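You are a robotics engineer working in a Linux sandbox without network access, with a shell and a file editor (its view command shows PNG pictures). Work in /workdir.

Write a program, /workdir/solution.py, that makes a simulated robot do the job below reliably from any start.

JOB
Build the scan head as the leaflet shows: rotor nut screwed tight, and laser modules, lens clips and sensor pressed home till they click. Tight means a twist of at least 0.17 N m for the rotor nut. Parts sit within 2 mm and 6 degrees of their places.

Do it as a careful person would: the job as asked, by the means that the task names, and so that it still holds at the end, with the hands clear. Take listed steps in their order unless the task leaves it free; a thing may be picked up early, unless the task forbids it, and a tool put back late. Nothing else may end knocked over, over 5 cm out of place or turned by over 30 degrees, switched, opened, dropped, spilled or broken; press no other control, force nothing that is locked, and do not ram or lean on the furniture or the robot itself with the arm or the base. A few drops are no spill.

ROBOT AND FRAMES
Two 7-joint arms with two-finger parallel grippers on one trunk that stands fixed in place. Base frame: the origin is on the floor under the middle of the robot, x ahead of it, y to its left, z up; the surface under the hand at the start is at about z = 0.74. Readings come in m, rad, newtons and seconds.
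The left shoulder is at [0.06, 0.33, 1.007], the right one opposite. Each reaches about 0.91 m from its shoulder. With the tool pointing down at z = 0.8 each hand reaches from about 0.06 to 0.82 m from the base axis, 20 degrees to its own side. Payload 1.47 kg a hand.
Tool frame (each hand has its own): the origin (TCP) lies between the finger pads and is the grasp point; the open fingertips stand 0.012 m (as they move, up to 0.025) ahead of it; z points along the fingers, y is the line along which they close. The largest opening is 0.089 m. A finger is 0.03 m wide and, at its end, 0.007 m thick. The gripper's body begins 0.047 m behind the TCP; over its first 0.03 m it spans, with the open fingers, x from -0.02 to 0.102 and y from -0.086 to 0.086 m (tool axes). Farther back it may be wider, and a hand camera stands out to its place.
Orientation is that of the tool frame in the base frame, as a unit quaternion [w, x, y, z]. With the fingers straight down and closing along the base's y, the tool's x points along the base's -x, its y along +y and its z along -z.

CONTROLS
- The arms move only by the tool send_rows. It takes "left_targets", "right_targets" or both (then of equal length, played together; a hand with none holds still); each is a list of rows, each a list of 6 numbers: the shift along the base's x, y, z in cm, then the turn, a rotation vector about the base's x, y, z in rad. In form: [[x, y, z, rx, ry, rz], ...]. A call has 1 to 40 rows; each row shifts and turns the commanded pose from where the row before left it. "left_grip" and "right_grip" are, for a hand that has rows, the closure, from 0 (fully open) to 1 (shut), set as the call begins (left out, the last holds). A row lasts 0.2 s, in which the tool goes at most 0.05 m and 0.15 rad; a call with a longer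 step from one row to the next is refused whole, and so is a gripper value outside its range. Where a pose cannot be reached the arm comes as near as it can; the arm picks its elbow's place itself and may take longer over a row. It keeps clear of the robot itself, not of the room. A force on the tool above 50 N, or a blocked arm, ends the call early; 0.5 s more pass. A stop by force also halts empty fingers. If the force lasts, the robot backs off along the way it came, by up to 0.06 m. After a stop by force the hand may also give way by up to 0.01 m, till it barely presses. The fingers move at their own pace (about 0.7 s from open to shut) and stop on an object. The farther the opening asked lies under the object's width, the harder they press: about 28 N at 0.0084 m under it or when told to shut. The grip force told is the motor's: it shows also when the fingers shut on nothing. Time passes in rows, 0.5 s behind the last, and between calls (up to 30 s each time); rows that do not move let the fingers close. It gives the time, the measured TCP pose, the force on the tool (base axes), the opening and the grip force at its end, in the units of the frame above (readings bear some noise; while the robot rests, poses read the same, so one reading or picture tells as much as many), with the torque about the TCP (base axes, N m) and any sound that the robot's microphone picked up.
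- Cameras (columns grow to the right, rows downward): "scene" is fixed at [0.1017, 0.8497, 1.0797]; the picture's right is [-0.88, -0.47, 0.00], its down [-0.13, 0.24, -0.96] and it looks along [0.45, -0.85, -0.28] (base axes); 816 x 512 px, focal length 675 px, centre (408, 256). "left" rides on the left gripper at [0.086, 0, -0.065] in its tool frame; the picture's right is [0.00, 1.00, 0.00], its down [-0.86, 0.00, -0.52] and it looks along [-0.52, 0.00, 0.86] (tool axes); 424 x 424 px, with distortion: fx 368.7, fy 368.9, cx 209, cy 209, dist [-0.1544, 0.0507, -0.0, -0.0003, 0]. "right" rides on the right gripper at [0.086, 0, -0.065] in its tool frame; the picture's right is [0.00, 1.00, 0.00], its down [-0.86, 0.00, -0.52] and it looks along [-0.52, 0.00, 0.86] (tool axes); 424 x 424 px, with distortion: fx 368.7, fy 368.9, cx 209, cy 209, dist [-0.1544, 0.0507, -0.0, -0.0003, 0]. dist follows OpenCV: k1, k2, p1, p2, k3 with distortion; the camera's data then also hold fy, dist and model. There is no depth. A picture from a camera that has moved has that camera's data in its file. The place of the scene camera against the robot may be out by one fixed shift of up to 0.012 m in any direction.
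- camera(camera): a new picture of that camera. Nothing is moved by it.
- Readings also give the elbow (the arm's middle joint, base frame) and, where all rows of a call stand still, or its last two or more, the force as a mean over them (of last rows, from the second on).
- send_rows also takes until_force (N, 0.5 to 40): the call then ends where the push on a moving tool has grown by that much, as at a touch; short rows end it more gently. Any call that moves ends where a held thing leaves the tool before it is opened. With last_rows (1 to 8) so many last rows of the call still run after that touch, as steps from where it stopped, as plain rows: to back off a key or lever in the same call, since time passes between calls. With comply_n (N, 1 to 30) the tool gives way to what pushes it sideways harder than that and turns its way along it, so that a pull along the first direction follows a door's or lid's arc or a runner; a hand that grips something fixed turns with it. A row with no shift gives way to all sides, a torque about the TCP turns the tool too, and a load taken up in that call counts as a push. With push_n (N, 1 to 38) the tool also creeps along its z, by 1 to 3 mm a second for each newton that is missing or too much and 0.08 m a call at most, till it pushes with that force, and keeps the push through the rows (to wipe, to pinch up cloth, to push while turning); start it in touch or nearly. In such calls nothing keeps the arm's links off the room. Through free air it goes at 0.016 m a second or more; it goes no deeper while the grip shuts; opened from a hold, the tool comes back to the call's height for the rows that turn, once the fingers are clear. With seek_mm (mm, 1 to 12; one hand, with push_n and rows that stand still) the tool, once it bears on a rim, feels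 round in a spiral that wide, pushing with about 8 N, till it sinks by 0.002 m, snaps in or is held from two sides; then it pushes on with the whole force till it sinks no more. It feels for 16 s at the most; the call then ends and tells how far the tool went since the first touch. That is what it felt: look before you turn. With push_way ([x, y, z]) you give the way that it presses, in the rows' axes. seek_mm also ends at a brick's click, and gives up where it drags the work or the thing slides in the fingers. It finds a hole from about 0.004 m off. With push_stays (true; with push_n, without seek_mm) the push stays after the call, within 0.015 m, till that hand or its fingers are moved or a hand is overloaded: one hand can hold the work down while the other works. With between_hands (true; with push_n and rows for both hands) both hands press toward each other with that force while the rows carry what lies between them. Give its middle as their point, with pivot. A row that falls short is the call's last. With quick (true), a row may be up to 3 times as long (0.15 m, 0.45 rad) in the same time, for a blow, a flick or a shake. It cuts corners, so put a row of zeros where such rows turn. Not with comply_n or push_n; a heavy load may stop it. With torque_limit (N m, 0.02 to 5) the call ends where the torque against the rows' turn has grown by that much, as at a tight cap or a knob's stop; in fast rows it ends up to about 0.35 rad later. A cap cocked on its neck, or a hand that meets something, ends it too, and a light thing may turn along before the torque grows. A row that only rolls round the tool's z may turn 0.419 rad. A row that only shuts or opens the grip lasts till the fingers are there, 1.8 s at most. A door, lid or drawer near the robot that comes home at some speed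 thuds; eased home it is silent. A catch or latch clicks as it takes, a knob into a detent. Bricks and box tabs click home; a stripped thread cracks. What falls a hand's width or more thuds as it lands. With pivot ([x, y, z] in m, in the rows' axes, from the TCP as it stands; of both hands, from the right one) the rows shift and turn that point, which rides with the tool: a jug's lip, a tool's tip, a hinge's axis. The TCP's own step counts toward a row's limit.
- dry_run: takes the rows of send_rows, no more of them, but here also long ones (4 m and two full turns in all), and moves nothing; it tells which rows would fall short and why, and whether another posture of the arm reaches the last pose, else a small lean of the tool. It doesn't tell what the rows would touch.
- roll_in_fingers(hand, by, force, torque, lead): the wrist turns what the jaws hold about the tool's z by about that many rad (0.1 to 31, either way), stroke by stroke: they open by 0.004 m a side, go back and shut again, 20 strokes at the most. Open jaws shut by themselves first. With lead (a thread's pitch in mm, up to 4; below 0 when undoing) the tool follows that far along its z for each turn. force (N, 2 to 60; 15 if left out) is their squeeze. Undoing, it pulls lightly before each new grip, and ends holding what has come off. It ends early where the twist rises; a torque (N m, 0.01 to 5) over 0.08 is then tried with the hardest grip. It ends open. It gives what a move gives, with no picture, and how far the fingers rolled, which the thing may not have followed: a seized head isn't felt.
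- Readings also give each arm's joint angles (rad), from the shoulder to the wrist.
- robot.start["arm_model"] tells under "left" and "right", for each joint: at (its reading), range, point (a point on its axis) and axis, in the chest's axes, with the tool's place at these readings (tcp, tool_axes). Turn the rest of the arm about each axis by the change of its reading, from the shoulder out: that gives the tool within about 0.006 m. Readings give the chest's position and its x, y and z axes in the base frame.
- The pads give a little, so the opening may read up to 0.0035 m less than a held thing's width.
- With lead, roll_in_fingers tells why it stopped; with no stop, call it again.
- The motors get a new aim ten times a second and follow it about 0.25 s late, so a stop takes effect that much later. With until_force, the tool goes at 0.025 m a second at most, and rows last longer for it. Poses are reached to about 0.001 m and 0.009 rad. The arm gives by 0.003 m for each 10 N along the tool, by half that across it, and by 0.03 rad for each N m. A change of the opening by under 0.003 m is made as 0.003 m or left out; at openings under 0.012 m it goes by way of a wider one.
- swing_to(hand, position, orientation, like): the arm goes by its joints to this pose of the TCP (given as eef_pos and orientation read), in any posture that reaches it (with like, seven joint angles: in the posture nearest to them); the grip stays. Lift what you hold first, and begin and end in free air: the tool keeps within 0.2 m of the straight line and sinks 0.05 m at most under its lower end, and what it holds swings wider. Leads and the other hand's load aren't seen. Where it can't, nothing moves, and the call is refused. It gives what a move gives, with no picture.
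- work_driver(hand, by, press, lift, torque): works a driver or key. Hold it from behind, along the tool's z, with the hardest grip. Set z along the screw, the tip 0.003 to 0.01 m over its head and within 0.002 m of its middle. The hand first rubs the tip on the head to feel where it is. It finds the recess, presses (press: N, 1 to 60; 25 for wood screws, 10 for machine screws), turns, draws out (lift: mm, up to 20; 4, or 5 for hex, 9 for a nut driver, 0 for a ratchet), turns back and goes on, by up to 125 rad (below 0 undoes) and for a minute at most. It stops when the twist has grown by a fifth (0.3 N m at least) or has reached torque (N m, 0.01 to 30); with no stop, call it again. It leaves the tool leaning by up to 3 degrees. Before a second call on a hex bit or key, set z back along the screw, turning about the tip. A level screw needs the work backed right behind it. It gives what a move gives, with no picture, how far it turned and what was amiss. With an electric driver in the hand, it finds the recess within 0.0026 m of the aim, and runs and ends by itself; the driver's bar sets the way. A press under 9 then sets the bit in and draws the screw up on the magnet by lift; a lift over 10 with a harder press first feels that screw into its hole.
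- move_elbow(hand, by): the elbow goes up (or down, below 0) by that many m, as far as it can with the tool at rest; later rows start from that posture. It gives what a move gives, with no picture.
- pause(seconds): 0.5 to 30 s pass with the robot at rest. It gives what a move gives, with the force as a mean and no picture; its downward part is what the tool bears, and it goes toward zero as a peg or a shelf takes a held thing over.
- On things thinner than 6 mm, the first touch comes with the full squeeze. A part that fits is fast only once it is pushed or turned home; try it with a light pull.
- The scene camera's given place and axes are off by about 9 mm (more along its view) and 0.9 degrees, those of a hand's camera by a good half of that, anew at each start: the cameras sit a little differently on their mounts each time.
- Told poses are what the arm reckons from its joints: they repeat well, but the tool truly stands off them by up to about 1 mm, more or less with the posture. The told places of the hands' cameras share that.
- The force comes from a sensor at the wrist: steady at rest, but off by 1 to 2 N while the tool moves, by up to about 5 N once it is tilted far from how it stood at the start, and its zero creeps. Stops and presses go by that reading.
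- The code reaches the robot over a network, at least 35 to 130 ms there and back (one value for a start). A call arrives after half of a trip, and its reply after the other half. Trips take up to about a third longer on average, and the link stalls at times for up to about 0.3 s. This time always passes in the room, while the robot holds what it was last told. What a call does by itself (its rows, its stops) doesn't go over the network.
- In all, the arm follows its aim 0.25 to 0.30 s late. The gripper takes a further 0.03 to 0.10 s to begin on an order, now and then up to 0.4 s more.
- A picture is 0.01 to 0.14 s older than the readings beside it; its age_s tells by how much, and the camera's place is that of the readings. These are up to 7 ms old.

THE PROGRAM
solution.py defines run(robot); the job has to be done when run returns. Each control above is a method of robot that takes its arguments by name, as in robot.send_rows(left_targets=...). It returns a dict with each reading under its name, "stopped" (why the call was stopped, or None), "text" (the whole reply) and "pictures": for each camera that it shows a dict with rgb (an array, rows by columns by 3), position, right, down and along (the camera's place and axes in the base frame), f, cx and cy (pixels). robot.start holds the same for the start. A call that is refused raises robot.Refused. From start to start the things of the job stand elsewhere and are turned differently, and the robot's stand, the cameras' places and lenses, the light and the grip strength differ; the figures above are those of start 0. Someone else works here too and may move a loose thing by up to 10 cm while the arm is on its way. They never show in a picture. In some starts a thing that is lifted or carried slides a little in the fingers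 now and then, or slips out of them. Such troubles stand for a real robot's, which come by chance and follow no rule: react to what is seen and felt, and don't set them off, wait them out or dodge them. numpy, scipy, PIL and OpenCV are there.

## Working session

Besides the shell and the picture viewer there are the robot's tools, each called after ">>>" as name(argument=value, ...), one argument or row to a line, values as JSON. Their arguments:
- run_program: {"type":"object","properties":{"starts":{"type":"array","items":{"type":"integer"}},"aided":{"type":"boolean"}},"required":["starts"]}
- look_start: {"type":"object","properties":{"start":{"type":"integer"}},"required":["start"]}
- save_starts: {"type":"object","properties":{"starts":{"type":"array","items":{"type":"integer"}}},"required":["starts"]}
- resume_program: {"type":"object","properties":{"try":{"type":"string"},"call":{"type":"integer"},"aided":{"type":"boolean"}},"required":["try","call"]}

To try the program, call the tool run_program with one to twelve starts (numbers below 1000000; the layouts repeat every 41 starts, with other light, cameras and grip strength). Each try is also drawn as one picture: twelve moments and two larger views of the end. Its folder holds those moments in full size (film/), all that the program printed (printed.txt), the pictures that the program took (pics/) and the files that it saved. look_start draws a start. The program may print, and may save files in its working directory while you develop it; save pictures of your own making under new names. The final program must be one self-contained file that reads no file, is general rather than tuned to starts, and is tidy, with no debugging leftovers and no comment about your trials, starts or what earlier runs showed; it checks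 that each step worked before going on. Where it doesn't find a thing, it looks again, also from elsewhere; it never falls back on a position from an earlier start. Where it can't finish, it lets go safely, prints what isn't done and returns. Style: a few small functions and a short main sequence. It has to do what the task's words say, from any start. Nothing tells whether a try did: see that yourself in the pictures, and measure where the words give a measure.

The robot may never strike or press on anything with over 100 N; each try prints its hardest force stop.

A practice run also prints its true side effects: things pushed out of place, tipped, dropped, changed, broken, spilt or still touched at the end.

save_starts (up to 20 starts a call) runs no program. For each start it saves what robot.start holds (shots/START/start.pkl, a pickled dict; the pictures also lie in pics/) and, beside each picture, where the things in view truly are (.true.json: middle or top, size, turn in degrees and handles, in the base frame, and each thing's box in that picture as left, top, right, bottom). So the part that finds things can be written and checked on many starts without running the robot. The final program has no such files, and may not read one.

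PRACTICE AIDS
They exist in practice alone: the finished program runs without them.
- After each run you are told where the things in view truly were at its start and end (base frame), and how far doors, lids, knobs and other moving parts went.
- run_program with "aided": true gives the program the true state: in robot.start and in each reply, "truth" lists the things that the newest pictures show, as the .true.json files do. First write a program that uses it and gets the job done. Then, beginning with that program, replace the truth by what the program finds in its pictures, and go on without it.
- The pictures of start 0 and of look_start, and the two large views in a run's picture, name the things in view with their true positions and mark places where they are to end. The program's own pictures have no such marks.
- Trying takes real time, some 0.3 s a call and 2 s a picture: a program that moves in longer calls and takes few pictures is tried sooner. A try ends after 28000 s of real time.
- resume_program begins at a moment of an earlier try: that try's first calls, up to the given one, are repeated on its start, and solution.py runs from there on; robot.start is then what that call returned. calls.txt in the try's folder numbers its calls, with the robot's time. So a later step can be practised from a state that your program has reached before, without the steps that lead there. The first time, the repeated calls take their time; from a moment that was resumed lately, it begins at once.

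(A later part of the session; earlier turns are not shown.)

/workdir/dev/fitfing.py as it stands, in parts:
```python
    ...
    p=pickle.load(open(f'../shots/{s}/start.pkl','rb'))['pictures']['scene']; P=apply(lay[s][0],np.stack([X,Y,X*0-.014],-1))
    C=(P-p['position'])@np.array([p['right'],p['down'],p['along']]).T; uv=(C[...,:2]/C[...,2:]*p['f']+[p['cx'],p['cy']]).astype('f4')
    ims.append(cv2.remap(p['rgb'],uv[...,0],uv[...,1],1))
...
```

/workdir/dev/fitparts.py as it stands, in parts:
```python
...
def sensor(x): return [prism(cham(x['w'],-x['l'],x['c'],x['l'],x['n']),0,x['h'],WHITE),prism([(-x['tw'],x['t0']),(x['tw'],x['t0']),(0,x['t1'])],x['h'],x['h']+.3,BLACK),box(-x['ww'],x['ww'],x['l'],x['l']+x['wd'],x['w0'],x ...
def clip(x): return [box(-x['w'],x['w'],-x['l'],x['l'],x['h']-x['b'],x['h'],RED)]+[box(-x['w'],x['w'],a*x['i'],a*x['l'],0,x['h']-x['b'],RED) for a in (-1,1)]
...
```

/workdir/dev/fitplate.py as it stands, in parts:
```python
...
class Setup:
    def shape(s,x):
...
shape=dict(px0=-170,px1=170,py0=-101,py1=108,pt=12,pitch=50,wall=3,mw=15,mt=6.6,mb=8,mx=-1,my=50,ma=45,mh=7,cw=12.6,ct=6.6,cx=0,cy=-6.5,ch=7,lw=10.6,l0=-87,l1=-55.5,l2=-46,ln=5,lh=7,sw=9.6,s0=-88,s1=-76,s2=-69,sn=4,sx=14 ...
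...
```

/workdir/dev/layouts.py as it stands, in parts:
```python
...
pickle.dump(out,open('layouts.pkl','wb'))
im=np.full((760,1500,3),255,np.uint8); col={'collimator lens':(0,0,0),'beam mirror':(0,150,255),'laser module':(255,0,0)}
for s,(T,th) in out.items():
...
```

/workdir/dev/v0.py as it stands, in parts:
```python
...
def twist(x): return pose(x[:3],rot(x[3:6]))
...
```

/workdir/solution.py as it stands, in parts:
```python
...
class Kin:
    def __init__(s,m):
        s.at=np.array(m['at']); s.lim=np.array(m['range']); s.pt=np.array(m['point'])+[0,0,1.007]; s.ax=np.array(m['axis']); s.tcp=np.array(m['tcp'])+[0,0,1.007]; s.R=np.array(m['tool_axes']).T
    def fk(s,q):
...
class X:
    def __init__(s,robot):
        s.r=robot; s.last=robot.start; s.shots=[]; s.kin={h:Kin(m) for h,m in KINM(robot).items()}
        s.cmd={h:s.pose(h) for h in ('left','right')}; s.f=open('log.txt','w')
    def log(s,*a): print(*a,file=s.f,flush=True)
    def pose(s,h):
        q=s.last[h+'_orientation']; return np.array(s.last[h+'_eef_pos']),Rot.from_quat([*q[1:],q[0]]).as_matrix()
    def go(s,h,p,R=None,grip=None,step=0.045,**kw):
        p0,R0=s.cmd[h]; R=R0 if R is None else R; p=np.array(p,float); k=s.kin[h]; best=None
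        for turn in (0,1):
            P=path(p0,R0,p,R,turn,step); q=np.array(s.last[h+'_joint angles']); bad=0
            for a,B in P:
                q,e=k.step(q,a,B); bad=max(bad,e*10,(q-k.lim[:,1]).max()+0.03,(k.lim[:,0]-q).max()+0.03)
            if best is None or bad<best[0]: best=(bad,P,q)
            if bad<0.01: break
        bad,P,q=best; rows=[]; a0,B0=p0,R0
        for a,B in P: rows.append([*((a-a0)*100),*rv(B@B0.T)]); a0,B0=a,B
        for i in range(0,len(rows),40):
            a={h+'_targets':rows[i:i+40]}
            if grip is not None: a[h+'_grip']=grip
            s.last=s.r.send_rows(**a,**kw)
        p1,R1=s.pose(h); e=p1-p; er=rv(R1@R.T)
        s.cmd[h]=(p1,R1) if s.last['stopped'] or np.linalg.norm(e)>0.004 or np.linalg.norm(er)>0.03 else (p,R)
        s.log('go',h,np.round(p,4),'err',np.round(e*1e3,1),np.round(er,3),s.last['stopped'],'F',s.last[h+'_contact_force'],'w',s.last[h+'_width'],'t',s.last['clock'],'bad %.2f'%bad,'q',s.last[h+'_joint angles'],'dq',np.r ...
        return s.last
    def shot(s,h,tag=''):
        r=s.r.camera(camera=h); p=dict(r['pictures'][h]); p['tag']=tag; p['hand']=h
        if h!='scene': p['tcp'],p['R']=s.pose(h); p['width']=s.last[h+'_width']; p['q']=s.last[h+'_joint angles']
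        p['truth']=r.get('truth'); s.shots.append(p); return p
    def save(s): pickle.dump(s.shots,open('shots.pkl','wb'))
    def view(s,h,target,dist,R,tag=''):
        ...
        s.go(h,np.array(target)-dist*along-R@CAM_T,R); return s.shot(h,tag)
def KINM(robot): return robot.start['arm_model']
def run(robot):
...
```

View /workdir/pics/a.png

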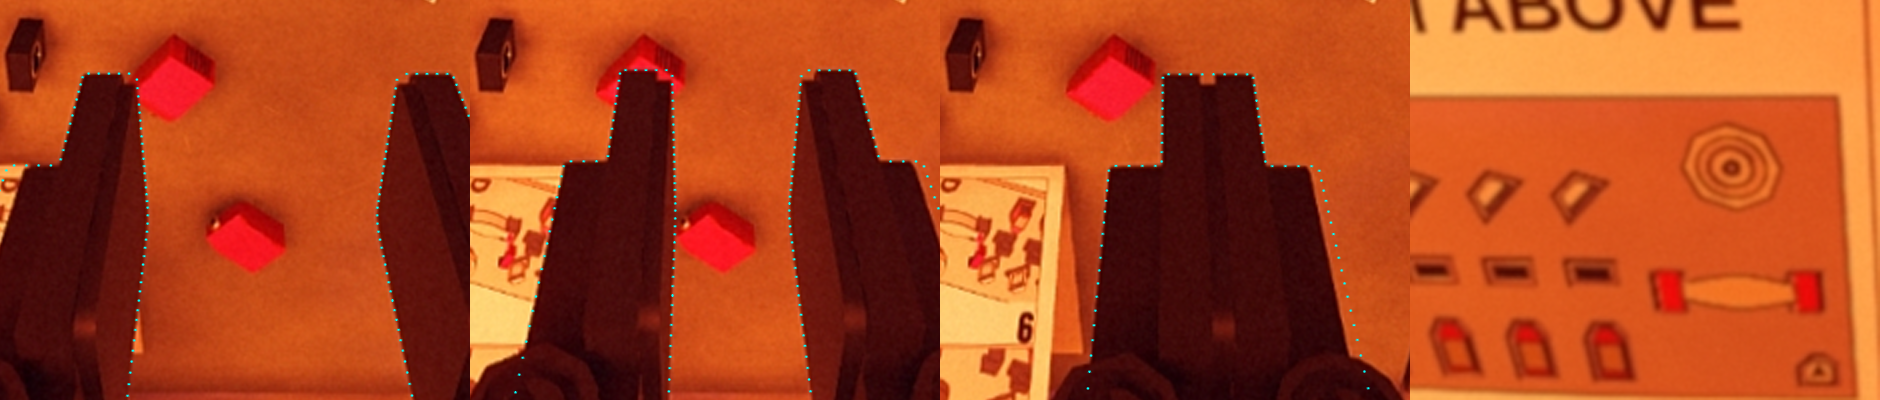

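View /workdir/pics/b.png

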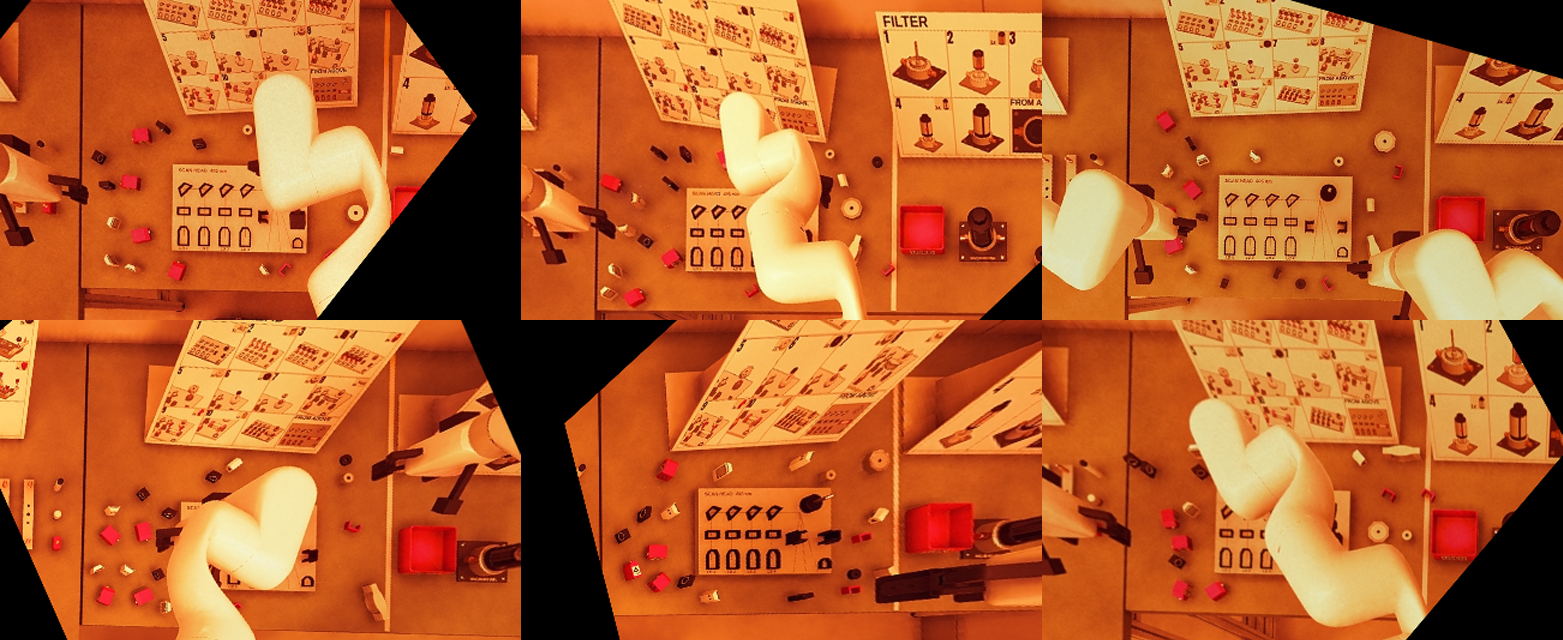

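```bash
cd /workdir
mkdir -p dev/src; cd dev/src
cat > a_base.py <<'E'
"""Builds the scan head: mirrors, collimators, lasers, rotor, long lens, clips and sensor.

Every part is found by fitting its shape to the hand cameras' pictures, stood upright if it
lies, lined up with its place by sight, and put in by feel. Poses are 4 x 4 matrices in the
base frame, in m; shapes are drawn in mm.
"""
from dataclasses import dataclass, field
from itertools import product

import cv2
import numpy as np
from numpy.linalg import inv, norm
from scipy.spatial.transform import Rotation

MM = 0.001
X, Y, Z = np.eye(3)


class Trouble(Exception):
    """A step did not work out."""


# ---------------------------------------------------------------- geometry

def rot(vector):
    return Rotation.from_rotvec(vector).as_matrix()


def rotvec(matrix):
    return Rotation.from_matrix(matrix).as_rotvec()


def pose(position=(0, 0, 0), rotation=np.eye(3)):
    T = np.eye(4)
    T[:3, :3], T[:3, 3] = rotation, position
    return T


def spin(degrees):
    return pose(rotation=rot(Z * np.radians(degrees)))


def raised(T, height):
    return pose(Z * height) @ T


def apply(T, points):
    return points @ T[:3, :3].T + T[:3, 3]


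def unit(v):
    return v / np.maximum(norm(v, axis=-1, keepdims=True), 1e-12)


def nudged(T, twist):
    """T shifted and turned about its own origin, both in the outer frame's axes."""
    return pose(T[:3, 3] + twist[:3], rot(twist[3:]) @ T[:3, :3])


def offset(A, B):
    """The twist that nudges B into A."""
    return np.r_[A[:3, 3] - B[:3, 3], rotvec(A[:3, :3] @ B[:3, :3].T)]


def align(a, b):
    """The least turn that takes the direction a to b."""
    axis = np.cross(a, b)
    return rot((unit(axis) if norm(axis) > 1e-9 else X) * np.arctan2(norm(axis), a @ b))


DOWN = np.diag([-1.0, 1.0, -1.0])
MOUNT = pose([0.086, 0, -0.065], rot(-Y * 0.5446) @ rot(Z * np.pi / 2))

E
cat > b_shapes.py <<'E'

# ---------------------------------------------------------------- shapes

BENCH, PLATE, WHITE, BLACK, RED, METAL = range(6)
TONES = np.array([  # colour under the room's amber light: of a side, and of a top
    [(205, 88, 30), (205, 88, 30)], [(190, 80, 35), (255, 190, 95)],
    [(215, 105, 52), (250, 190, 95)], [(50, 12, 14), (85, 25, 22)],
    [(175, 8, 12), (250, 25, 45)], [(220, 115, 45), (220, 115, 45)]], float)
UPRIGHT = (0, 2, 1)  # axes for an outline that is drawn in x and z


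def prism(outline, low, high, material, axes=(0, 1, 2)):
    """A convex piece: two rings of corners and a material."""
    rings = np.zeros((2, len(outline), 3))
    rings[..., axes[:2]] = outline
    rings[..., axes[2]] = [[low], [high]]
    return rings * MM, material


def mirrored(*right_half):
    """The outline that has these corners and their mirror images in x."""
    half = np.array(right_half, float)
    return np.vstack([half, half[::-1] * (-1, 1)])


def box(x0, x1, y0, y1, z0, z1, material=BLACK):
    return prism([(x0, y0), (x1, y0), (x1, y1), (x0, y1)], z0, z1, material)


def disc(radius, corners=20, at=(0, 0)):
    angles = np.arange(corners) * 2 * np.pi / corners
    return np.c_[np.cos(angles), np.sin(angles)] * radius + at


def grown(outline, by):
    along = unit(np.roll(outline, -1, 0) - outline)
    out = np.c_[along[:, 1], -along[:, 0]]
    before = np.roll(out, 1, 0)
    return outline + by * (out + before) / (1 + (out * before).sum(1))[:, None]


def placed(pieces, T):
    return [(apply(T, rings), material) for rings, material in pieces]


def socket(outline):
    inner, outer = grown(outline, 0.43), grown(outline, 3.8)
    return [prism([inner[i - 1], outer[i - 1], outer[i], inner[i]], 0, 7, BLACK)
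            for i in range(len(outline))]


class Model:
    """Convex pieces, kept as planes (to cast rays) and as points along their edges."""

    def __init__(self, pieces, spacing=1.5 * MM):
        most = max(rings.shape[1] for rings, _ in pieces) + 2
        self.planes = np.tile([0, 0, 0, 1.0], (len(pieces), most, 1))
        self.materials = np.array([material for _, material in pieces])
        self.middles = np.array([rings.mean((0, 1)) for rings, _ in pieces])
        self.radii = np.array([norm(r - r.mean((0, 1)), axis=2).max() for r, _ in pieces])
        self.corners = np.vstack([rings.reshape(-1, 3) for rings, _ in pieces])
        starts, ends = [], []
        for planes, middle, ((a, b), _) in zip(self.planes, self.middles, pieces):
            cap = np.cross(a[1] - a[0], a[2] - a[0])
            normals = unit(np.vstack([np.cross(np.roll(a, -1, 0) - a, b - a), cap, cap]))
            on = np.vstack([a, a[0], b[0]])
            normals *= np.sign(((on - middle) * normals).sum(1))[:, None]
            planes[:len(on)] = np.c_[normals, (normals * on).sum(1)]
            starts += [a, b, a]
            ends += [np.roll(a, -1, 0), np.roll(b, -1, 0), b]
        starts, runs = np.vstack(starts), np.vstack(ends) - np.vstack(starts)
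        counts = (norm(runs, axis=1) / spacing + 0.6).astype(int)
        edge = np.repeat(np.arange(len(runs)), counts)
        share = (np.arange(len(edge)) - (np.cumsum(counts) - counts)[edge] + 0.5) / counts[edge]
        self.points = starts[edge] + runs[edge] * share[:, None]
        self.tangents = unit(runs[edge])


MIRROR_FOOT = mirrored((14, -6), (8, 6))
COLLIMATOR_FOOT = mirrored((12, -6), (12, 6))
LASER_FOOT = mirrored((10, -20), (10, 10.5), (5, 20))
SENSOR_FOOT = mirrored((9, -9), (9, 3), (3, 9))
LENS_BULGE = mirrored(*[(27.8 * np.sqrt(1 - abs(y) / 5.05), np.sign(y) * 6.9 + y)
                        for y in (-4.98, -4.5, -3.5, -2, -1e-3, 1e-3, 2, 3.5, 4.5, 4.98)])
COLUMNS, SPINDLE, BENCH_LEVEL = (-135, -85, -35, 15), (105, 62), -14 * MM


def seat(x, y, z=0, degrees=0):
    return pose(np.array([x, y, z]) * MM) @ spin(degrees)


@dataclass(eq=False)
class Kind:
    """A sort of part. Its frame stands in the middle of its foot, z up."""
    name: str
    pieces: list       # the body comes first
    seats: list        # its places on the plate
    folds: int         # how many turns about z look the same
    rests: list        # the directions that can be up when it lies loose, upright first
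    grips: list        # lines to shut the fingers along, those good for fitting first
    fitting: int       # how many of the grips are good for fitting
    bare: float        # mm of its foot that the fingers leave free while fitting
    entry: float       # mm above its place at which it meets the rim or the shaft
    clicks: bool = False

    def __post_init__(self):
        self.model, self.rough = Model(self.pieces), Model(self.pieces, 2.5 * MM)
        self.material = self.pieces[0][1]
        self.body = np.vstack([r.reshape(-1, 3) for r, m in self.pieces if m == self.material])
        self.middle = (self.body.min(0) + self.body.max(0)) / 2
        self.radius = norm(self.body - self.middle, axis=1).max()

    def resting(self, up, x, y, level, degrees):
        """Its pose on a level surface, with its middle over x, y."""
        R = rot(Z * np.radians(degrees)) @ align(up, Z)
        return pose([x, y, level - (self.body @ up).min()] - R @ self.middle * (1, 1, 0), R)


MIRROR = Kind("beam mirror", [
    prism(MIRROR_FOOT, 0, 34, WHITE), box(-10.9, 10.9, -5.1, -3.1, 34, 34.6),
    box(-10.4, 10.4, -6.7, -6, 10.7, 31.1), box(-8.9, 8.9, -6.8, -6, 12.2, 29.6, METAL),
    *[prism(disc(2.3, 8, (x, 24.5)), 6, 6.8, BLACK, UPRIGHT) for x in (-4, 4)]],
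    [seat(x, 45, 0, 45) for x in COLUMNS], 1, [Z, -Z, Y, -Y], [Y, X, Z], 1, 17, 7)
COLLIMATOR = Kind("collimator lens", [
    prism(mirrored((12, 0), (12, 31), (11.2, 31.8)), -6, 6, BLACK, UPRIGHT),
    prism(disc(8.6, 16, (0, 22)), -6.2, 6.2, METAL, UPRIGHT),
    prism(disc(7, 16, (0, 22)), -6.3, 6.3, BLACK, UPRIGHT)],
    [seat(x, -10) for x in COLUMNS], 2, [Z, -Z, Y, X], [X, Y, Z], 2, 16, 7)
LASER = Kind("laser module", [
    prism(LASER_FOOT, 0, 30, RED), prism(disc(3.1, 10, (0, 22)), 20, 22.5, METAL, UPRIGHT),
    box(-7.9, 7.9, -15, 7, 30, 30.2, WHITE),
    prism([(-6.5, -6.6), (6.5, -6.6), (0, 5.5)], 30, 30.3, BLACK)],
    [seat(x, -70) for x in COLUMNS], 1, [Z, -Z, X, -X, Y], [X, Y, Z], 1, 14, 7, True)
POLYGON = Kind("polygon mirror", [
    prism(disc(27, 8), 0, 12, METAL), prism(disc(19.6, 32), -0.1, 12.2, WHITE),
    prism(disc(4.6, 16), -0.2, 12.3, BLACK)],
    [seat(*SPINDLE, 13.5)], 8, [Z], [rot(Z * np.pi / 8 * k) @ X for k in (1, 3, 5, 7)], 4, 2, 32)
AROUND = [rot(Z * np.pi / 6 * k) @ X for k in range(6)]
RING = Kind("clamp ring", [prism(disc(13.1, 24), 0, 7.7, BLACK)],
            [seat(*SPINDLE, 25.5)], 12, [Z, X], AROUND + [Z], 6, 1.5, 20)
NUT = Kind("rotor nut", [prism(disc(11.7, 24), 0, 16, WHITE), prism(disc(4.5, 16), -0.1, 16.1, BLACK)],
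           [seat(*SPINDLE, 33.5)], 12, [Z, X], AROUND + [Z], 6, 3, 12)
LENS = Kind("long scan lens", [box(-45, 45, -6.9, 6.9, 0, 26, WHITE), prism(LENS_BULGE, 0, 26, WHITE)],
            [seat(100, -22)], 2, [Z, Y], [Y, Z], 1, 9, 25.6)
CLIP = Kind("lens clip", [
    box(-7, 7, -15, 15, 13.9, 17.8, RED), box(-7, 7, -15, -11.7, 0, 13.9, RED),
    box(-7, 7, 11.7, 15, 0, 13.9, RED)],
    [seat(x, -22, 12.1) for x in (60, 140)], 2, [Z, -Z, X, Y], [Y, X], 1, 8, 13.5, True)
SENSOR = Kind("sensor", [
    prism(SENSOR_FOOT, 0, 30, WHITE), box(-1.7, 1.7, 9, 9.7, 13, 26),
    prism([(-4.8, -4.8), (4.8, -4.8), (0, 5.5)], 30, 30.3, BLACK)],
    [seat(143, -82)], 1, [Z, -Z, X, -X, Y], [X, Y, Z], 2, 14, 7, True)
KINDS = [MIRROR, COLLIMATOR, LASER, POLYGON, RING, NUT, LENS, CLIP, SENSOR]  # the leaflet's order


def plate_model():
    pieces = [box(-164.2, 164.2, -104.2, 104.2, -14, 0, PLATE),
              prism(disc(19.9, 32, SPINDLE), 0, 13.4, BLACK), prism(disc(4, 12, SPINDLE), 13.4, 45.5, METAL)]
    for kind, foot in ((MIRROR, MIRROR_FOOT), (COLLIMATOR, COLLIMATOR_FOOT),
                       (LASER, LASER_FOOT), (SENSOR, SENSOR_FOOT)):
        for place in kind.seats:
            pieces += placed(socket(foot), place)
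    bracket = [box(45.45, 50.3, -11.4, 11.4, 0, 25.6)]
    for s in (-1, 1):
        bracket += [box(29.7, 50.3, s * 7.3, s * 11.4, 0, 25.6),
                    *[box(x, x + 2.7, s * 11.4, s * 14.2, 0, 22.8) for x in (29.7, 47.6)]]
    return Model(pieces + placed(bracket, LENS.seats[0]) + placed(bracket, LENS.seats[0] @ spin(180)), 2 * MM)


BASE_PLATE = plate_model()


def fingertip(width):
    """How far ahead of the TCP the fingers end at this opening."""
    return np.sqrt(0.055 ** 2 - (width - 0.018) ** 2 / 4) - 0.030


def hand_pieces(width):
    """Boxes round the hand, in the tool frame; the fingers come first."""
    w, tip = width / MM / 2, fingertip(width) / MM
    pieces = []
    for s in (-1, 1):
        pieces += [box(-16, 16, s * w, s * (w + 7.3), tip - 19, tip),
                   box(-16, 16, s * w, s * (w + 14), tip - 45, tip - 18)]
    return pieces + [box(-18, 18, -w - 24, w + 24, -60, tip - 40), box(-20, 20, -w - 42, w + 42, -100, tip - 54),
                     box(-38, 38, -54, 54, -150, -77), box(62, 103, -22, 22, -88, -47),
                     box(30, 80, -12, 12, -135, -62), box(-50, 50, -50, 50, -290, -150)]

E
cat > c_sight.py <<'E'

# ---------------------------------------------------------------- sight

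def cast(eye, rays, scene):
    """The depth and the colour that each ray meets in a list of (model, pose)."""
    depth, colour = np.full(len(rays), np.inf), np.tile(TONES[BENCH, 0], (len(rays), 1))
    for model, T in scene:
        origin, ways = (eye - T[:3, 3]) @ T[:3, :3], rays @ T[:3, :3]
        to = model.middles - origin
        ray, piece = np.nonzero((ways @ to.T) ** 2 > (to * to).sum(1) - model.radii ** 2)
        if not len(ray):
            continue
        normals = model.planes[piece, :, :3]
        slope = (normals @ ways[ray, :, None])[..., 0] + 1e-12
        t = (model.planes[..., 3] - model.planes[..., :3] @ origin)[piece] / slope
        entering = np.where(slope < 0, t, -np.inf)
        first, last = entering.max(1), np.where(slope > 0, t, np.inf).min(1)
        hit = np.flatnonzero((first > 0) & (first < np.minimum(last, depth[ray])))
        hit = hit[np.argsort(-first[hit])]
        up = np.clip(normals[hit, entering[hit].argmax(1)] @ T[2, :3], 0, 1)[:, None]
        tones = TONES[model.materials[piece[hit]]]
        depth[ray[hit]], colour[ray[hit]] = first[hit], tones[:, 0] * (1 - up) + tones[:, 1] * up
    return depth, colour


def sample(image, pixels, smooth=cv2.INTER_LINEAR):
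    pixels = pixels.astype(np.float32)
    return cv2.remap(image, pixels[..., 0].copy(), pixels[..., 1].copy(), smooth)


class View:
    """A hand camera's picture, free of distortion, with the camera's pose T."""
    SIZE, CENTRE = 464, 231.5

    def __init__(self, picture, width, correction):
        self.f = f = picture["f"]
        lens = np.array([[f, 0, picture["cx"]], [0, picture["fy"], picture["cy"]], [0, 0, 1]])
        ideal = np.array([[f, 0, self.CENTRE], [0, f, self.CENTRE], [0, 0, 1]])
        source = cv2.initUndistortRectifyMap(lens, np.array(picture["dist"], float), None, ideal,
                                             (self.SIZE, self.SIZE), cv2.CV_32FC2)[0]
        rgb = cv2.remap(picture["rgb"].astype(np.float32), source, None, cv2.INTER_CUBIC,
                        borderMode=cv2.BORDER_REPLICATE)
        self.rgb = cv2.GaussianBlur(rgb, (0, 0), 0.6)
        self.valid = ((source > 2) & (source < len(picture["rgb"]) - 3)).all(2).astype(np.uint8)
        axes = np.array([picture["right"], picture["down"], picture["along"]]).T
        self.told = pose(picture["position"], rot(rotvec(axes)))
        self.tool, self.T = self.told @ inv(MOUNT), self.told @ correction
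        self.fingers = (Model(hand_pieces(width)[:4], 1), self.tool)
        for rings, _ in hand_pieces(width)[:4]:
            outline = cv2.convexHull(self.project(apply(self.tool, rings.reshape(-1, 3))).astype(np.int32))
            self.open = cv2.fillConvexPoly(getattr(self, "open", self.valid.copy()), outline, 0)

    @property
    def eye(self):
        return self.T[:3, 3]

    def project(self, points):
        seen = (points - self.eye) @ self.T[:3, :3]
        return seen[..., :2] / np.maximum(seen[..., 2:], 0.01) * self.f + self.CENTRE

    def shows(self, points, mask):
        """For each point, whether it falls on a set pixel of the mask."""
        u, v = np.moveaxis(np.clip(self.project(points) + 0.5, 0, self.SIZE - 1).astype(int), -1, 0)
        return mask[v, u] > 0

    def edges(self, model, T, others):
        """Edge points that should show; their ways across the edge; the change of colour there."""
        points, tangents = apply(T, model.points), model.tangents @ T[:3, :3].T
        across = np.cross(unit(points - self.eye), tangents)
        keep = self.shows(points, self.valid) & (norm(across, axis=1) > 0.3)
        points, across = points[keep], unit(across[keep])
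        rays = unit(points - self.eye) + across * np.array([-1.6, -0.03, 0.03, 1.6])[:, None, None] / self.f
        depth, colour = cast(self.eye, unit(rays).reshape(-1, 3), [(model, T), self.fingers, *others])
        steps = np.diff(colour.reshape(4, -1, 3), axis=0)
        before, step, after = norm(steps, axis=2)
        keep = abs(depth.reshape(4, -1)[1:3].min(0) - norm(points - self.eye, axis=1)) < 0.5 * MM
        keep &= (step > 45) & (np.maximum(before, after) < 0.45 * step)
        return points[keep], across[keep], steps[1, keep]

    def match(self, points, across, change, reach):
        """Looks across each edge for the real one: its distance and strength, and a slope in px/m."""
        local, plane = (points - self.eye) @ self.T[:3, :3], across @ self.T[:3, :3]
        normal, size = unit(plane[:, :2]), norm(plane[:, :2], axis=1)
        steps = np.arange(-reach - 1, reach + 1.01, 0.5)
        line = self.project(points)[:, None] + normal[:, None] * steps[:, None]
        sideways = (normal[:, ::-1] * (1, -1))[:, None]
        profile = sum(sample(self.rgb, line + k * sideways, cv2.INTER_CUBIC) for k in (-1, 0, 1)) / 3
        rise = ((profile[:, 2:] - profile[:, :-2]) @ unit(change)[..., None])[..., 0]
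        left, middle, right, steps = rise[:, :-2], rise[:, 1:-1], rise[:, 2:], steps[2:-2]
        peaks = middle * ((middle >= left) & (middle > right))
        best = np.arange(len(points)), (peaks * np.exp(-0.5 * (steps / reach) ** 2)).argmax(1)
        bend = np.minimum(left[best] + right[best] - 2 * middle[best], -1e-6)
        distance = steps[best[1]] + 0.5 * np.clip((left[best] - right[best]) / bend / 2, -1, 1)
        return distance, peaks[best], across * (self.f / local[:, 2] / size)[:, None]

E
cat > d_arm.py <<'E'

# ---------------------------------------------------------------- arms

OPEN = 0.0888


def lean_and_yaw(T):
    lean = rotvec(align(-Z, T[:3, 2]))
    level = rot(-lean) @ T[:3, :3] @ DOWN
    return lean, np.arctan2(level[1, 0], level[0, 0])


def line(start, goal, step=0.045, long_way=False):
    """Tool poses, one a row, on the straight way; the turn about z goes the short or the long way."""
    (lean0, yaw0), (lean1, yaw1) = lean_and_yaw(start), lean_and_yaw(goal)
    turn = (yaw1 - yaw0 + np.pi) % (2 * np.pi) - np.pi
    turn -= long_way * np.copysign(2 * np.pi, turn)
    shift = goal[:3, 3] - start[:3, 3]
    count = int(max(norm(shift) / step, np.hypot(norm(lean1 - lean0), turn) / 0.13)) + 1
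    return [pose(start[:3, 3] + shift * t, rot(lean0 + (lean1 - lean0) * t) @ rot(Z * (yaw0 + turn * t)) @ DOWN)
            for t in np.arange(1, count + 1) / count]


class Arm:
    """One arm: its readings, its kinematics and its plain moves."""

    def __init__(self, robot, side):
        self.robot, self.side, self.reply = robot, side, robot.start
        model = robot.start["arm_model"][side]
        chest = pose(robot.start["chest position"], np.array(robot.start["chest axes"]).T)
        self.zero, self.limits = np.array(model["at"]), np.array(model["range"])
        self.pivots, self.axes = apply(chest, np.array(model["point"])), np.array(model["axis"]) @ chest[:3, :3].T
        self.end = chest @ pose(model["tcp"], np.array(model["tool_axes"]).T)
        self.shoulder, self.aim, self.correction = self.pivots[0], self.tool, np.eye(4)

    def reading(self, name):
        return np.array(self.reply[f"{self.side}_{name}"])

    @property
    def tool(self):
        return pose(self.reading("eef_pos"), Rotation.from_quat(np.roll(self.reading("orientation"), -1)).as_matrix())

    @property
    def width(self):
        return float(self.reading("width"))

    def chain(self, joints):
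        """For rows of joint angles: the tool's place and axes, the Jacobian and the joints' places."""
        turns = rot((self.axes * (joints - self.zero)[..., None]).reshape(-1, 3)).reshape(-1, 7, 3, 3)
        R, shift, pivots, axes = np.eye(3)[None].repeat(len(joints), 0), 0, [], []
        for i, (pivot, axis) in enumerate(zip(self.pivots, self.axes)):
            pivots.append(R @ pivot + shift)
            axes.append(R @ axis)
            R = R @ turns[:, i]
            shift = pivots[-1] - R @ pivot
        place, pivots, axes = R @ self.end[:3, 3] + shift, np.stack(pivots, 1), np.stack(axes, 1)
        jacobian = np.concatenate([np.cross(axes, place[:, None] - pivots), 0.2 * axes], 2)
        return place, R @ self.end[:3, :3], jacobian, pivots

    def solve(self, joints, goals, rounds, ease=np.ones(7)):
        """Joint angles for these tool poses, from the given ones on, and whether they reach."""
        for _ in range(rounds):
            place, R, jacobian, _ = self.chain(joints)
            error = np.c_[goals[:, :3, 3] - place, 0.2 * rotvec(goals[:, :3, :3] @ R.transpose(0, 2, 1))]
            eased = jacobian * ease[:, None]
            step = (eased @ np.linalg.solve(jacobian.transpose(0, 2, 1) @ eased + 2e-4 * np.eye(6), error[..., None]))[..., 0]
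            joints = joints + step / np.maximum(1, abs(step).max(1, keepdims=True) / 0.5)
        return joints, norm(error, axis=1) < 1.5 * MM

    def comfortable(self, joints, margin=0.1):
        """Whether postures keep off the joints' ends and off the stretched arm, with the elbow up."""
        pivots = self.chain(joints)[3]
        shoulder, elbow, wrist = pivots[:, 1], pivots[:, 3], pivots[:, 5]
        way = unit(wrist - shoulder)
        sideways = abs((unit(np.cross(way, elbow - shoulder)))[:, 2])
        free = np.minimum(joints - self.limits[:, 0], self.limits[:, 1] - joints).min(1) > margin
        return free & (sideways < 0.55) & (norm(wrist - shoulder, axis=1) < 0.652 - 0.1 * margin)

    def postures(self, goals):
        """An elbow-up posture for each tool pose, and whether it is a good one."""
        goals = np.array(goals)
        out = goals[:, :3, 3] - 0.2 * goals[:, :3, 2] - self.shoulder
        joints = np.tile([0, 0.3, 0, 1.6, 0, 1.2, 0], (len(goals), 1))
        joints[:, 0] = np.arctan2(out[:, 1], out[:, 0]) * self.axes[0, 2]
        _, R, jacobian, _ = self.chain(joints)
        roll = R.transpose(0, 2, 1) @ goals[:, :3, :3]
        joints[:, 6] = np.arctan2(roll[:, 1, 0] - roll[:, 0, 1], roll[:, 0, 0] + roll[:, 1, 1])
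        joints[:, 6] *= np.sign((jacobian[:, 6, 3:] * R[:, :, 2]).sum(1))
        joints, reached = self.solve(joints, goals, 16, np.array([1, 1, 0.01, 1, 1, 1, 1]))
        joints[:, 6] = (joints[:, 6] + np.pi) % (2 * np.pi) - np.pi
        return joints, reached & self.comfortable(joints, 0.15) & (abs(joints[:, 5]) > 0.25)

    def follows(self, path):
        """Whether rows along this path would keep the arm in a good posture."""
        joints, visited = self.reading("joint angles")[None], []
        for T in path:
            joints, reached = self.solve(joints, T[None], 4)
            if not reached[0]:
                return False
            visited.append(joints[0])
        return self.comfortable(np.array(visited), 0.05).all()

    def send(self, path, width=None, **options):
        """Plays a path as rows. Returns why it was stopped, if it was."""
        if width is not None:
            options[f"{self.side}_grip"] = float(np.clip(1 - width / OPEN, 0, 1))
        for first in range(0, len(path), 40):
            rows = []
            for T in path[first:first + 40]:
                row = np.round(offset(T, self.aim) * [100, 100, 100, 1, 1, 1], 3)
                row[:3] = np.round(row[:3], 2)
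                rows.append(row.tolist())
                self.aim = nudged(self.aim, row / [100, 100, 100, 1, 1, 1])
            self.reply = self.robot.send_rows(**{f"{self.side}_targets": rows}, **options)
            miss = offset(self.tool, self.aim)
            if self.reply["stopped"] or norm(miss[:3]) > 4 * MM or norm(miss[3:]) > 0.03:
                self.aim = self.tool
                return self.reply["stopped"] or "fell short"
        return None

    def move(self, goal, step=0.045, **options):
        return self.send(line(self.aim, goal, step), **options)

    def swing(self, goal, joints):
        self.reply = self.robot.swing_to(
            hand=self.side, position=goal[:3, 3].tolist(), like=joints.tolist(),
            orientation=np.roll(Rotation.from_matrix(goal[:3, :3]).as_quat(), 1).tolist())
        self.aim = self.tool if self.reply["stopped"] else goal
        return self.reply["stopped"]

    def look(self):
        return View(self.robot.camera(camera=self.side)["pictures"][self.side], self.width, self.correction)

E
cd ..; cat > exp1.py <<'E'
import pickle,time
LOG=open('log.txt','w')
def log(*a): print(*a,file=LOG,flush=True)
SHOTS=[]
def shot(arm,tag):
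    r=arm.robot.camera(camera=arm.side); p=dict(r['pictures'][arm.side]); p.update(tag=tag,hand=arm.side,width=arm.width,truth=r.get('truth')); SHOTS.append(p)
    return View(p,arm.width,arm.correction)
def find_plate(views):
    step=0.002; g=np.arange(-110,111)*step
    def band(a,w): return (a-cv2.GaussianBlur(a*w,(0,0),8)/np.maximum(cv2.GaussianBlur(w,(0,0),8),1e-3))*w
    Q=np.stack([*np.meshgrid(g,g,indexing='ij'),np.zeros((221,221))],-1).reshape(-1,3); eye=Z*5
    tpl=np.log(cast(eye,unit(Q-eye),[(BASE_PLATE,np.eye(4))])[1][:,1].reshape(221,221)+20).astype('f4'); tpl=band(cv2.GaussianBlur(tpl,(0,0),1),np.ones_like(tpl))
    xs=np.arange(0.1,1.1,step); ys=np.arange(-0.7,0.7,step); P=np.stack([*np.meshgrid(xs,ys,indexing='ij'),np.full((len(xs),len(ys)),0.757)],-1)
    acc=sum(band(np.log(np.maximum(sample(v.rgb,v.project(P))[...,1],0)+20),v.shows(P,v.open).astype('f4')) for v in views); best=(-1,)
    for yaw in np.arange(-110,-69,2.):
        r=cv2.filter2D(acc,-1,cv2.warpAffine(tpl,cv2.getRotationMatrix2D((110,110),yaw,1),(221,221)),borderType=0); i=np.unravel_index(r.argmax(),r.shape)
        if r[i]>best[0]: best=(r[i],xs[i[0]],ys[i[1]],yaw)
    return pose([best[1],best[2],0.754])@spin(best[3])
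def travel(arm,goal):
    for lw in (False,True):
        path=line(arm.aim,goal,long_way=lw)
        if len(path)<45 and arm.follows(path):
            st=arm.send(path); log('rows',arm.side,len(path),st,np.round(offset(arm.tool,goal)*1e3,1),arm.reading('joint angles'),arm.reply['clock']); return
    q,ok=arm.postures([goal])
    try: st=arm.swing(goal,q[0])
    except arm.robot.Refused as e: log('refused',e); return
    log('swing',arm.side,ok,st,np.round(offset(arm.tool,goal)*1e3,1),arm.reading('joint angles'),np.round(q[0]-arm.reading('joint angles'),2),arm.reply['clock'])
def aim_at(arm,target,dist,pitches,yaws=None):
    C=[]
    for p in pitches:
        for y in (np.radians(np.arange(0,360,15)) if yaws is None else yaws):
            R=rot(Z*y)@rot(Y*p)@DOWN; cam=R@MOUNT[:3,:3]; C.append(pose(target-cam[:,2]*dist-R@MOUNT[:3,3],R))
    q,ok=arm.postures(C); cost=abs(q-arm.reading('joint angles')).max(1)+np.repeat(np.arange(len(pitches)),len(C)//len(pitches))*2+1e3*~ok
    if not ok.any(): log('no view',target); return False
    travel(arm,C[cost.argmin()]); return True
def run(robot):
    L,R=Arm(robot,'left'),Arm(robot,'right')
    plate=find_plate([View(robot.start['pictures'][a.side],a.width,a.correction) for a in (L,R)]); log(plate)
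    park=lambda a:travel(a,pose([0.27,np.sign(a.shoulder[1])*0.58,1.05],rot(Z*-np.sign(a.shoulder[1])*0.9)@DOWN))
    park(R)
    for a,s in ((L,-1),(R,1)):
        for x,y in ((0.3,-0.07),(0.3,0.17),(0.03,0.19),(0.03,-0.08)):
            if aim_at(a,apply(plate,np.array([s*x,y,0])),0.34,[0.5,0.3]): shot(a,'survey')
        for k,p in enumerate((0.5,-0.1,0.2,-0.1)):
            if aim_at(a,apply(plate,np.array([s*0.05,-0.02,0])),0.22,[p,p/2],np.radians(k*90+np.arange(-30,31,15))): shot(a,'calib')
        a.move(raised(a.aim,0.1)); park(a)
    pickle.dump((plate,SHOTS),open('shots.pkl','wb'))
E
cat src/[a-d]_*.py exp1.py > ../solution.py; cd ..; python3 - <<'E'
import pickle,sys,time
exec(open('solution.py').read().replace("open('log.txt','w')","None"))
class Rb: start=pickle.load(open('shots/0/start.pkl','rb'))
print(np.round(MOUNT,4))
for h in ('left','right'):
    a=Arm(Rb,h); G=[pose([x,np.sign(a.shoulder[1])*0.2,0.77],rot(Z*y)@DOWN) for x in (0.3,0.6,0.75,0.77,0.79) for y in (1,3)]
    t=time.time(); q,ok=a.postures(G); print(np.round(q,2),ok,time.time()-t); p=a.chain(q)[3]; print(norm(p[:,5]-p[:,1],axis=1).round(3))
    Q=np.zeros((100,7));Q[:,3]=np.linspace(0,3,100); p=a.chain(Q)[3]; print(norm(p[:,5]-p[:,1],axis=1).max(),Q[norm(p[:,5]-p[:,1],axis=1).argmax(),3])
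E
```

```text
[[ 0.     -0.8553 -0.5181  0.086 ]
 [ 1.      0.      0.      0.    ]
 [ 0.     -0.5181  0.8553 -0.065 ]
 [ 0.      0.      0.      1.    ]]
[[ 0.5  -0.19 -0.    2.94 -0.    0.39 -1.64]
 [ 0.5  -0.19 -0.    2.94 -0.    0.39  0.36]
 [ 0.24  0.56  0.    1.88  0.    0.7  -1.91]
 [ 0.24  0.56  0.    1.88  0.    0.7   0.09]
 [ 0.19  1.09  0.    0.93  0.    1.12 -1.96]
 [ 0.19  1.09  0.    0.93  0.    1.12  0.04]
 [ 0.18  1.28  0.    0.59  0.    1.28 -1.96]
 [ 0.18  1.28  0.    0.59  0.    1.28  0.04]
 [ 0.18  1.47  0.    0.23  0.    1.41 -1.97]
 [ 0.18  1.47  0.    0.23  0.    1.41  0.03]] [ True  True  True  True  True  True False False False False] 0.021581649780273438
[0.197 0.197 0.48  0.48  0.626 0.626 0.646 0.646 0.647 0.647]
0.6488064384770666 0.3939393939393939
[[ 0.5  -0.19 -0.    2.95 -0.    0.39  2.64]
 [ 0.5  -0.19  0.    2.95 -0.    0.39  0.64]
 [ 0.24  0.56 -0.    1.88 -0.    0.7   2.38]
 [ 0.24  0.56 -0.    1.88 -0.    0.7   0.38]
 [ 0.19  1.09  0.    0.93 -0.    1.12  2.33]
 [ 0.19  1.09  0.    0.93 -0.    1.12  0.33]
 [ 0.18  1.28  0.    0.58 -0.    1.28  2.32]
 [ 0.18  1.28  0.    0.59 -0.    1.28  0.32]
 [ 0.18  1.47  0.    0.23 -0.    1.41  2.32]
 [ 0.18  1.47  0.    0.23 -0.    1.41  0.32]] [ True  True  True  True  True  True False False False False] 0.01681041717529297
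[0.197 0.197 0.48  0.48  0.626 0.626 0.646 0.646 0.647 0.647]
0.6487848017185077 0.3939393939393939
```

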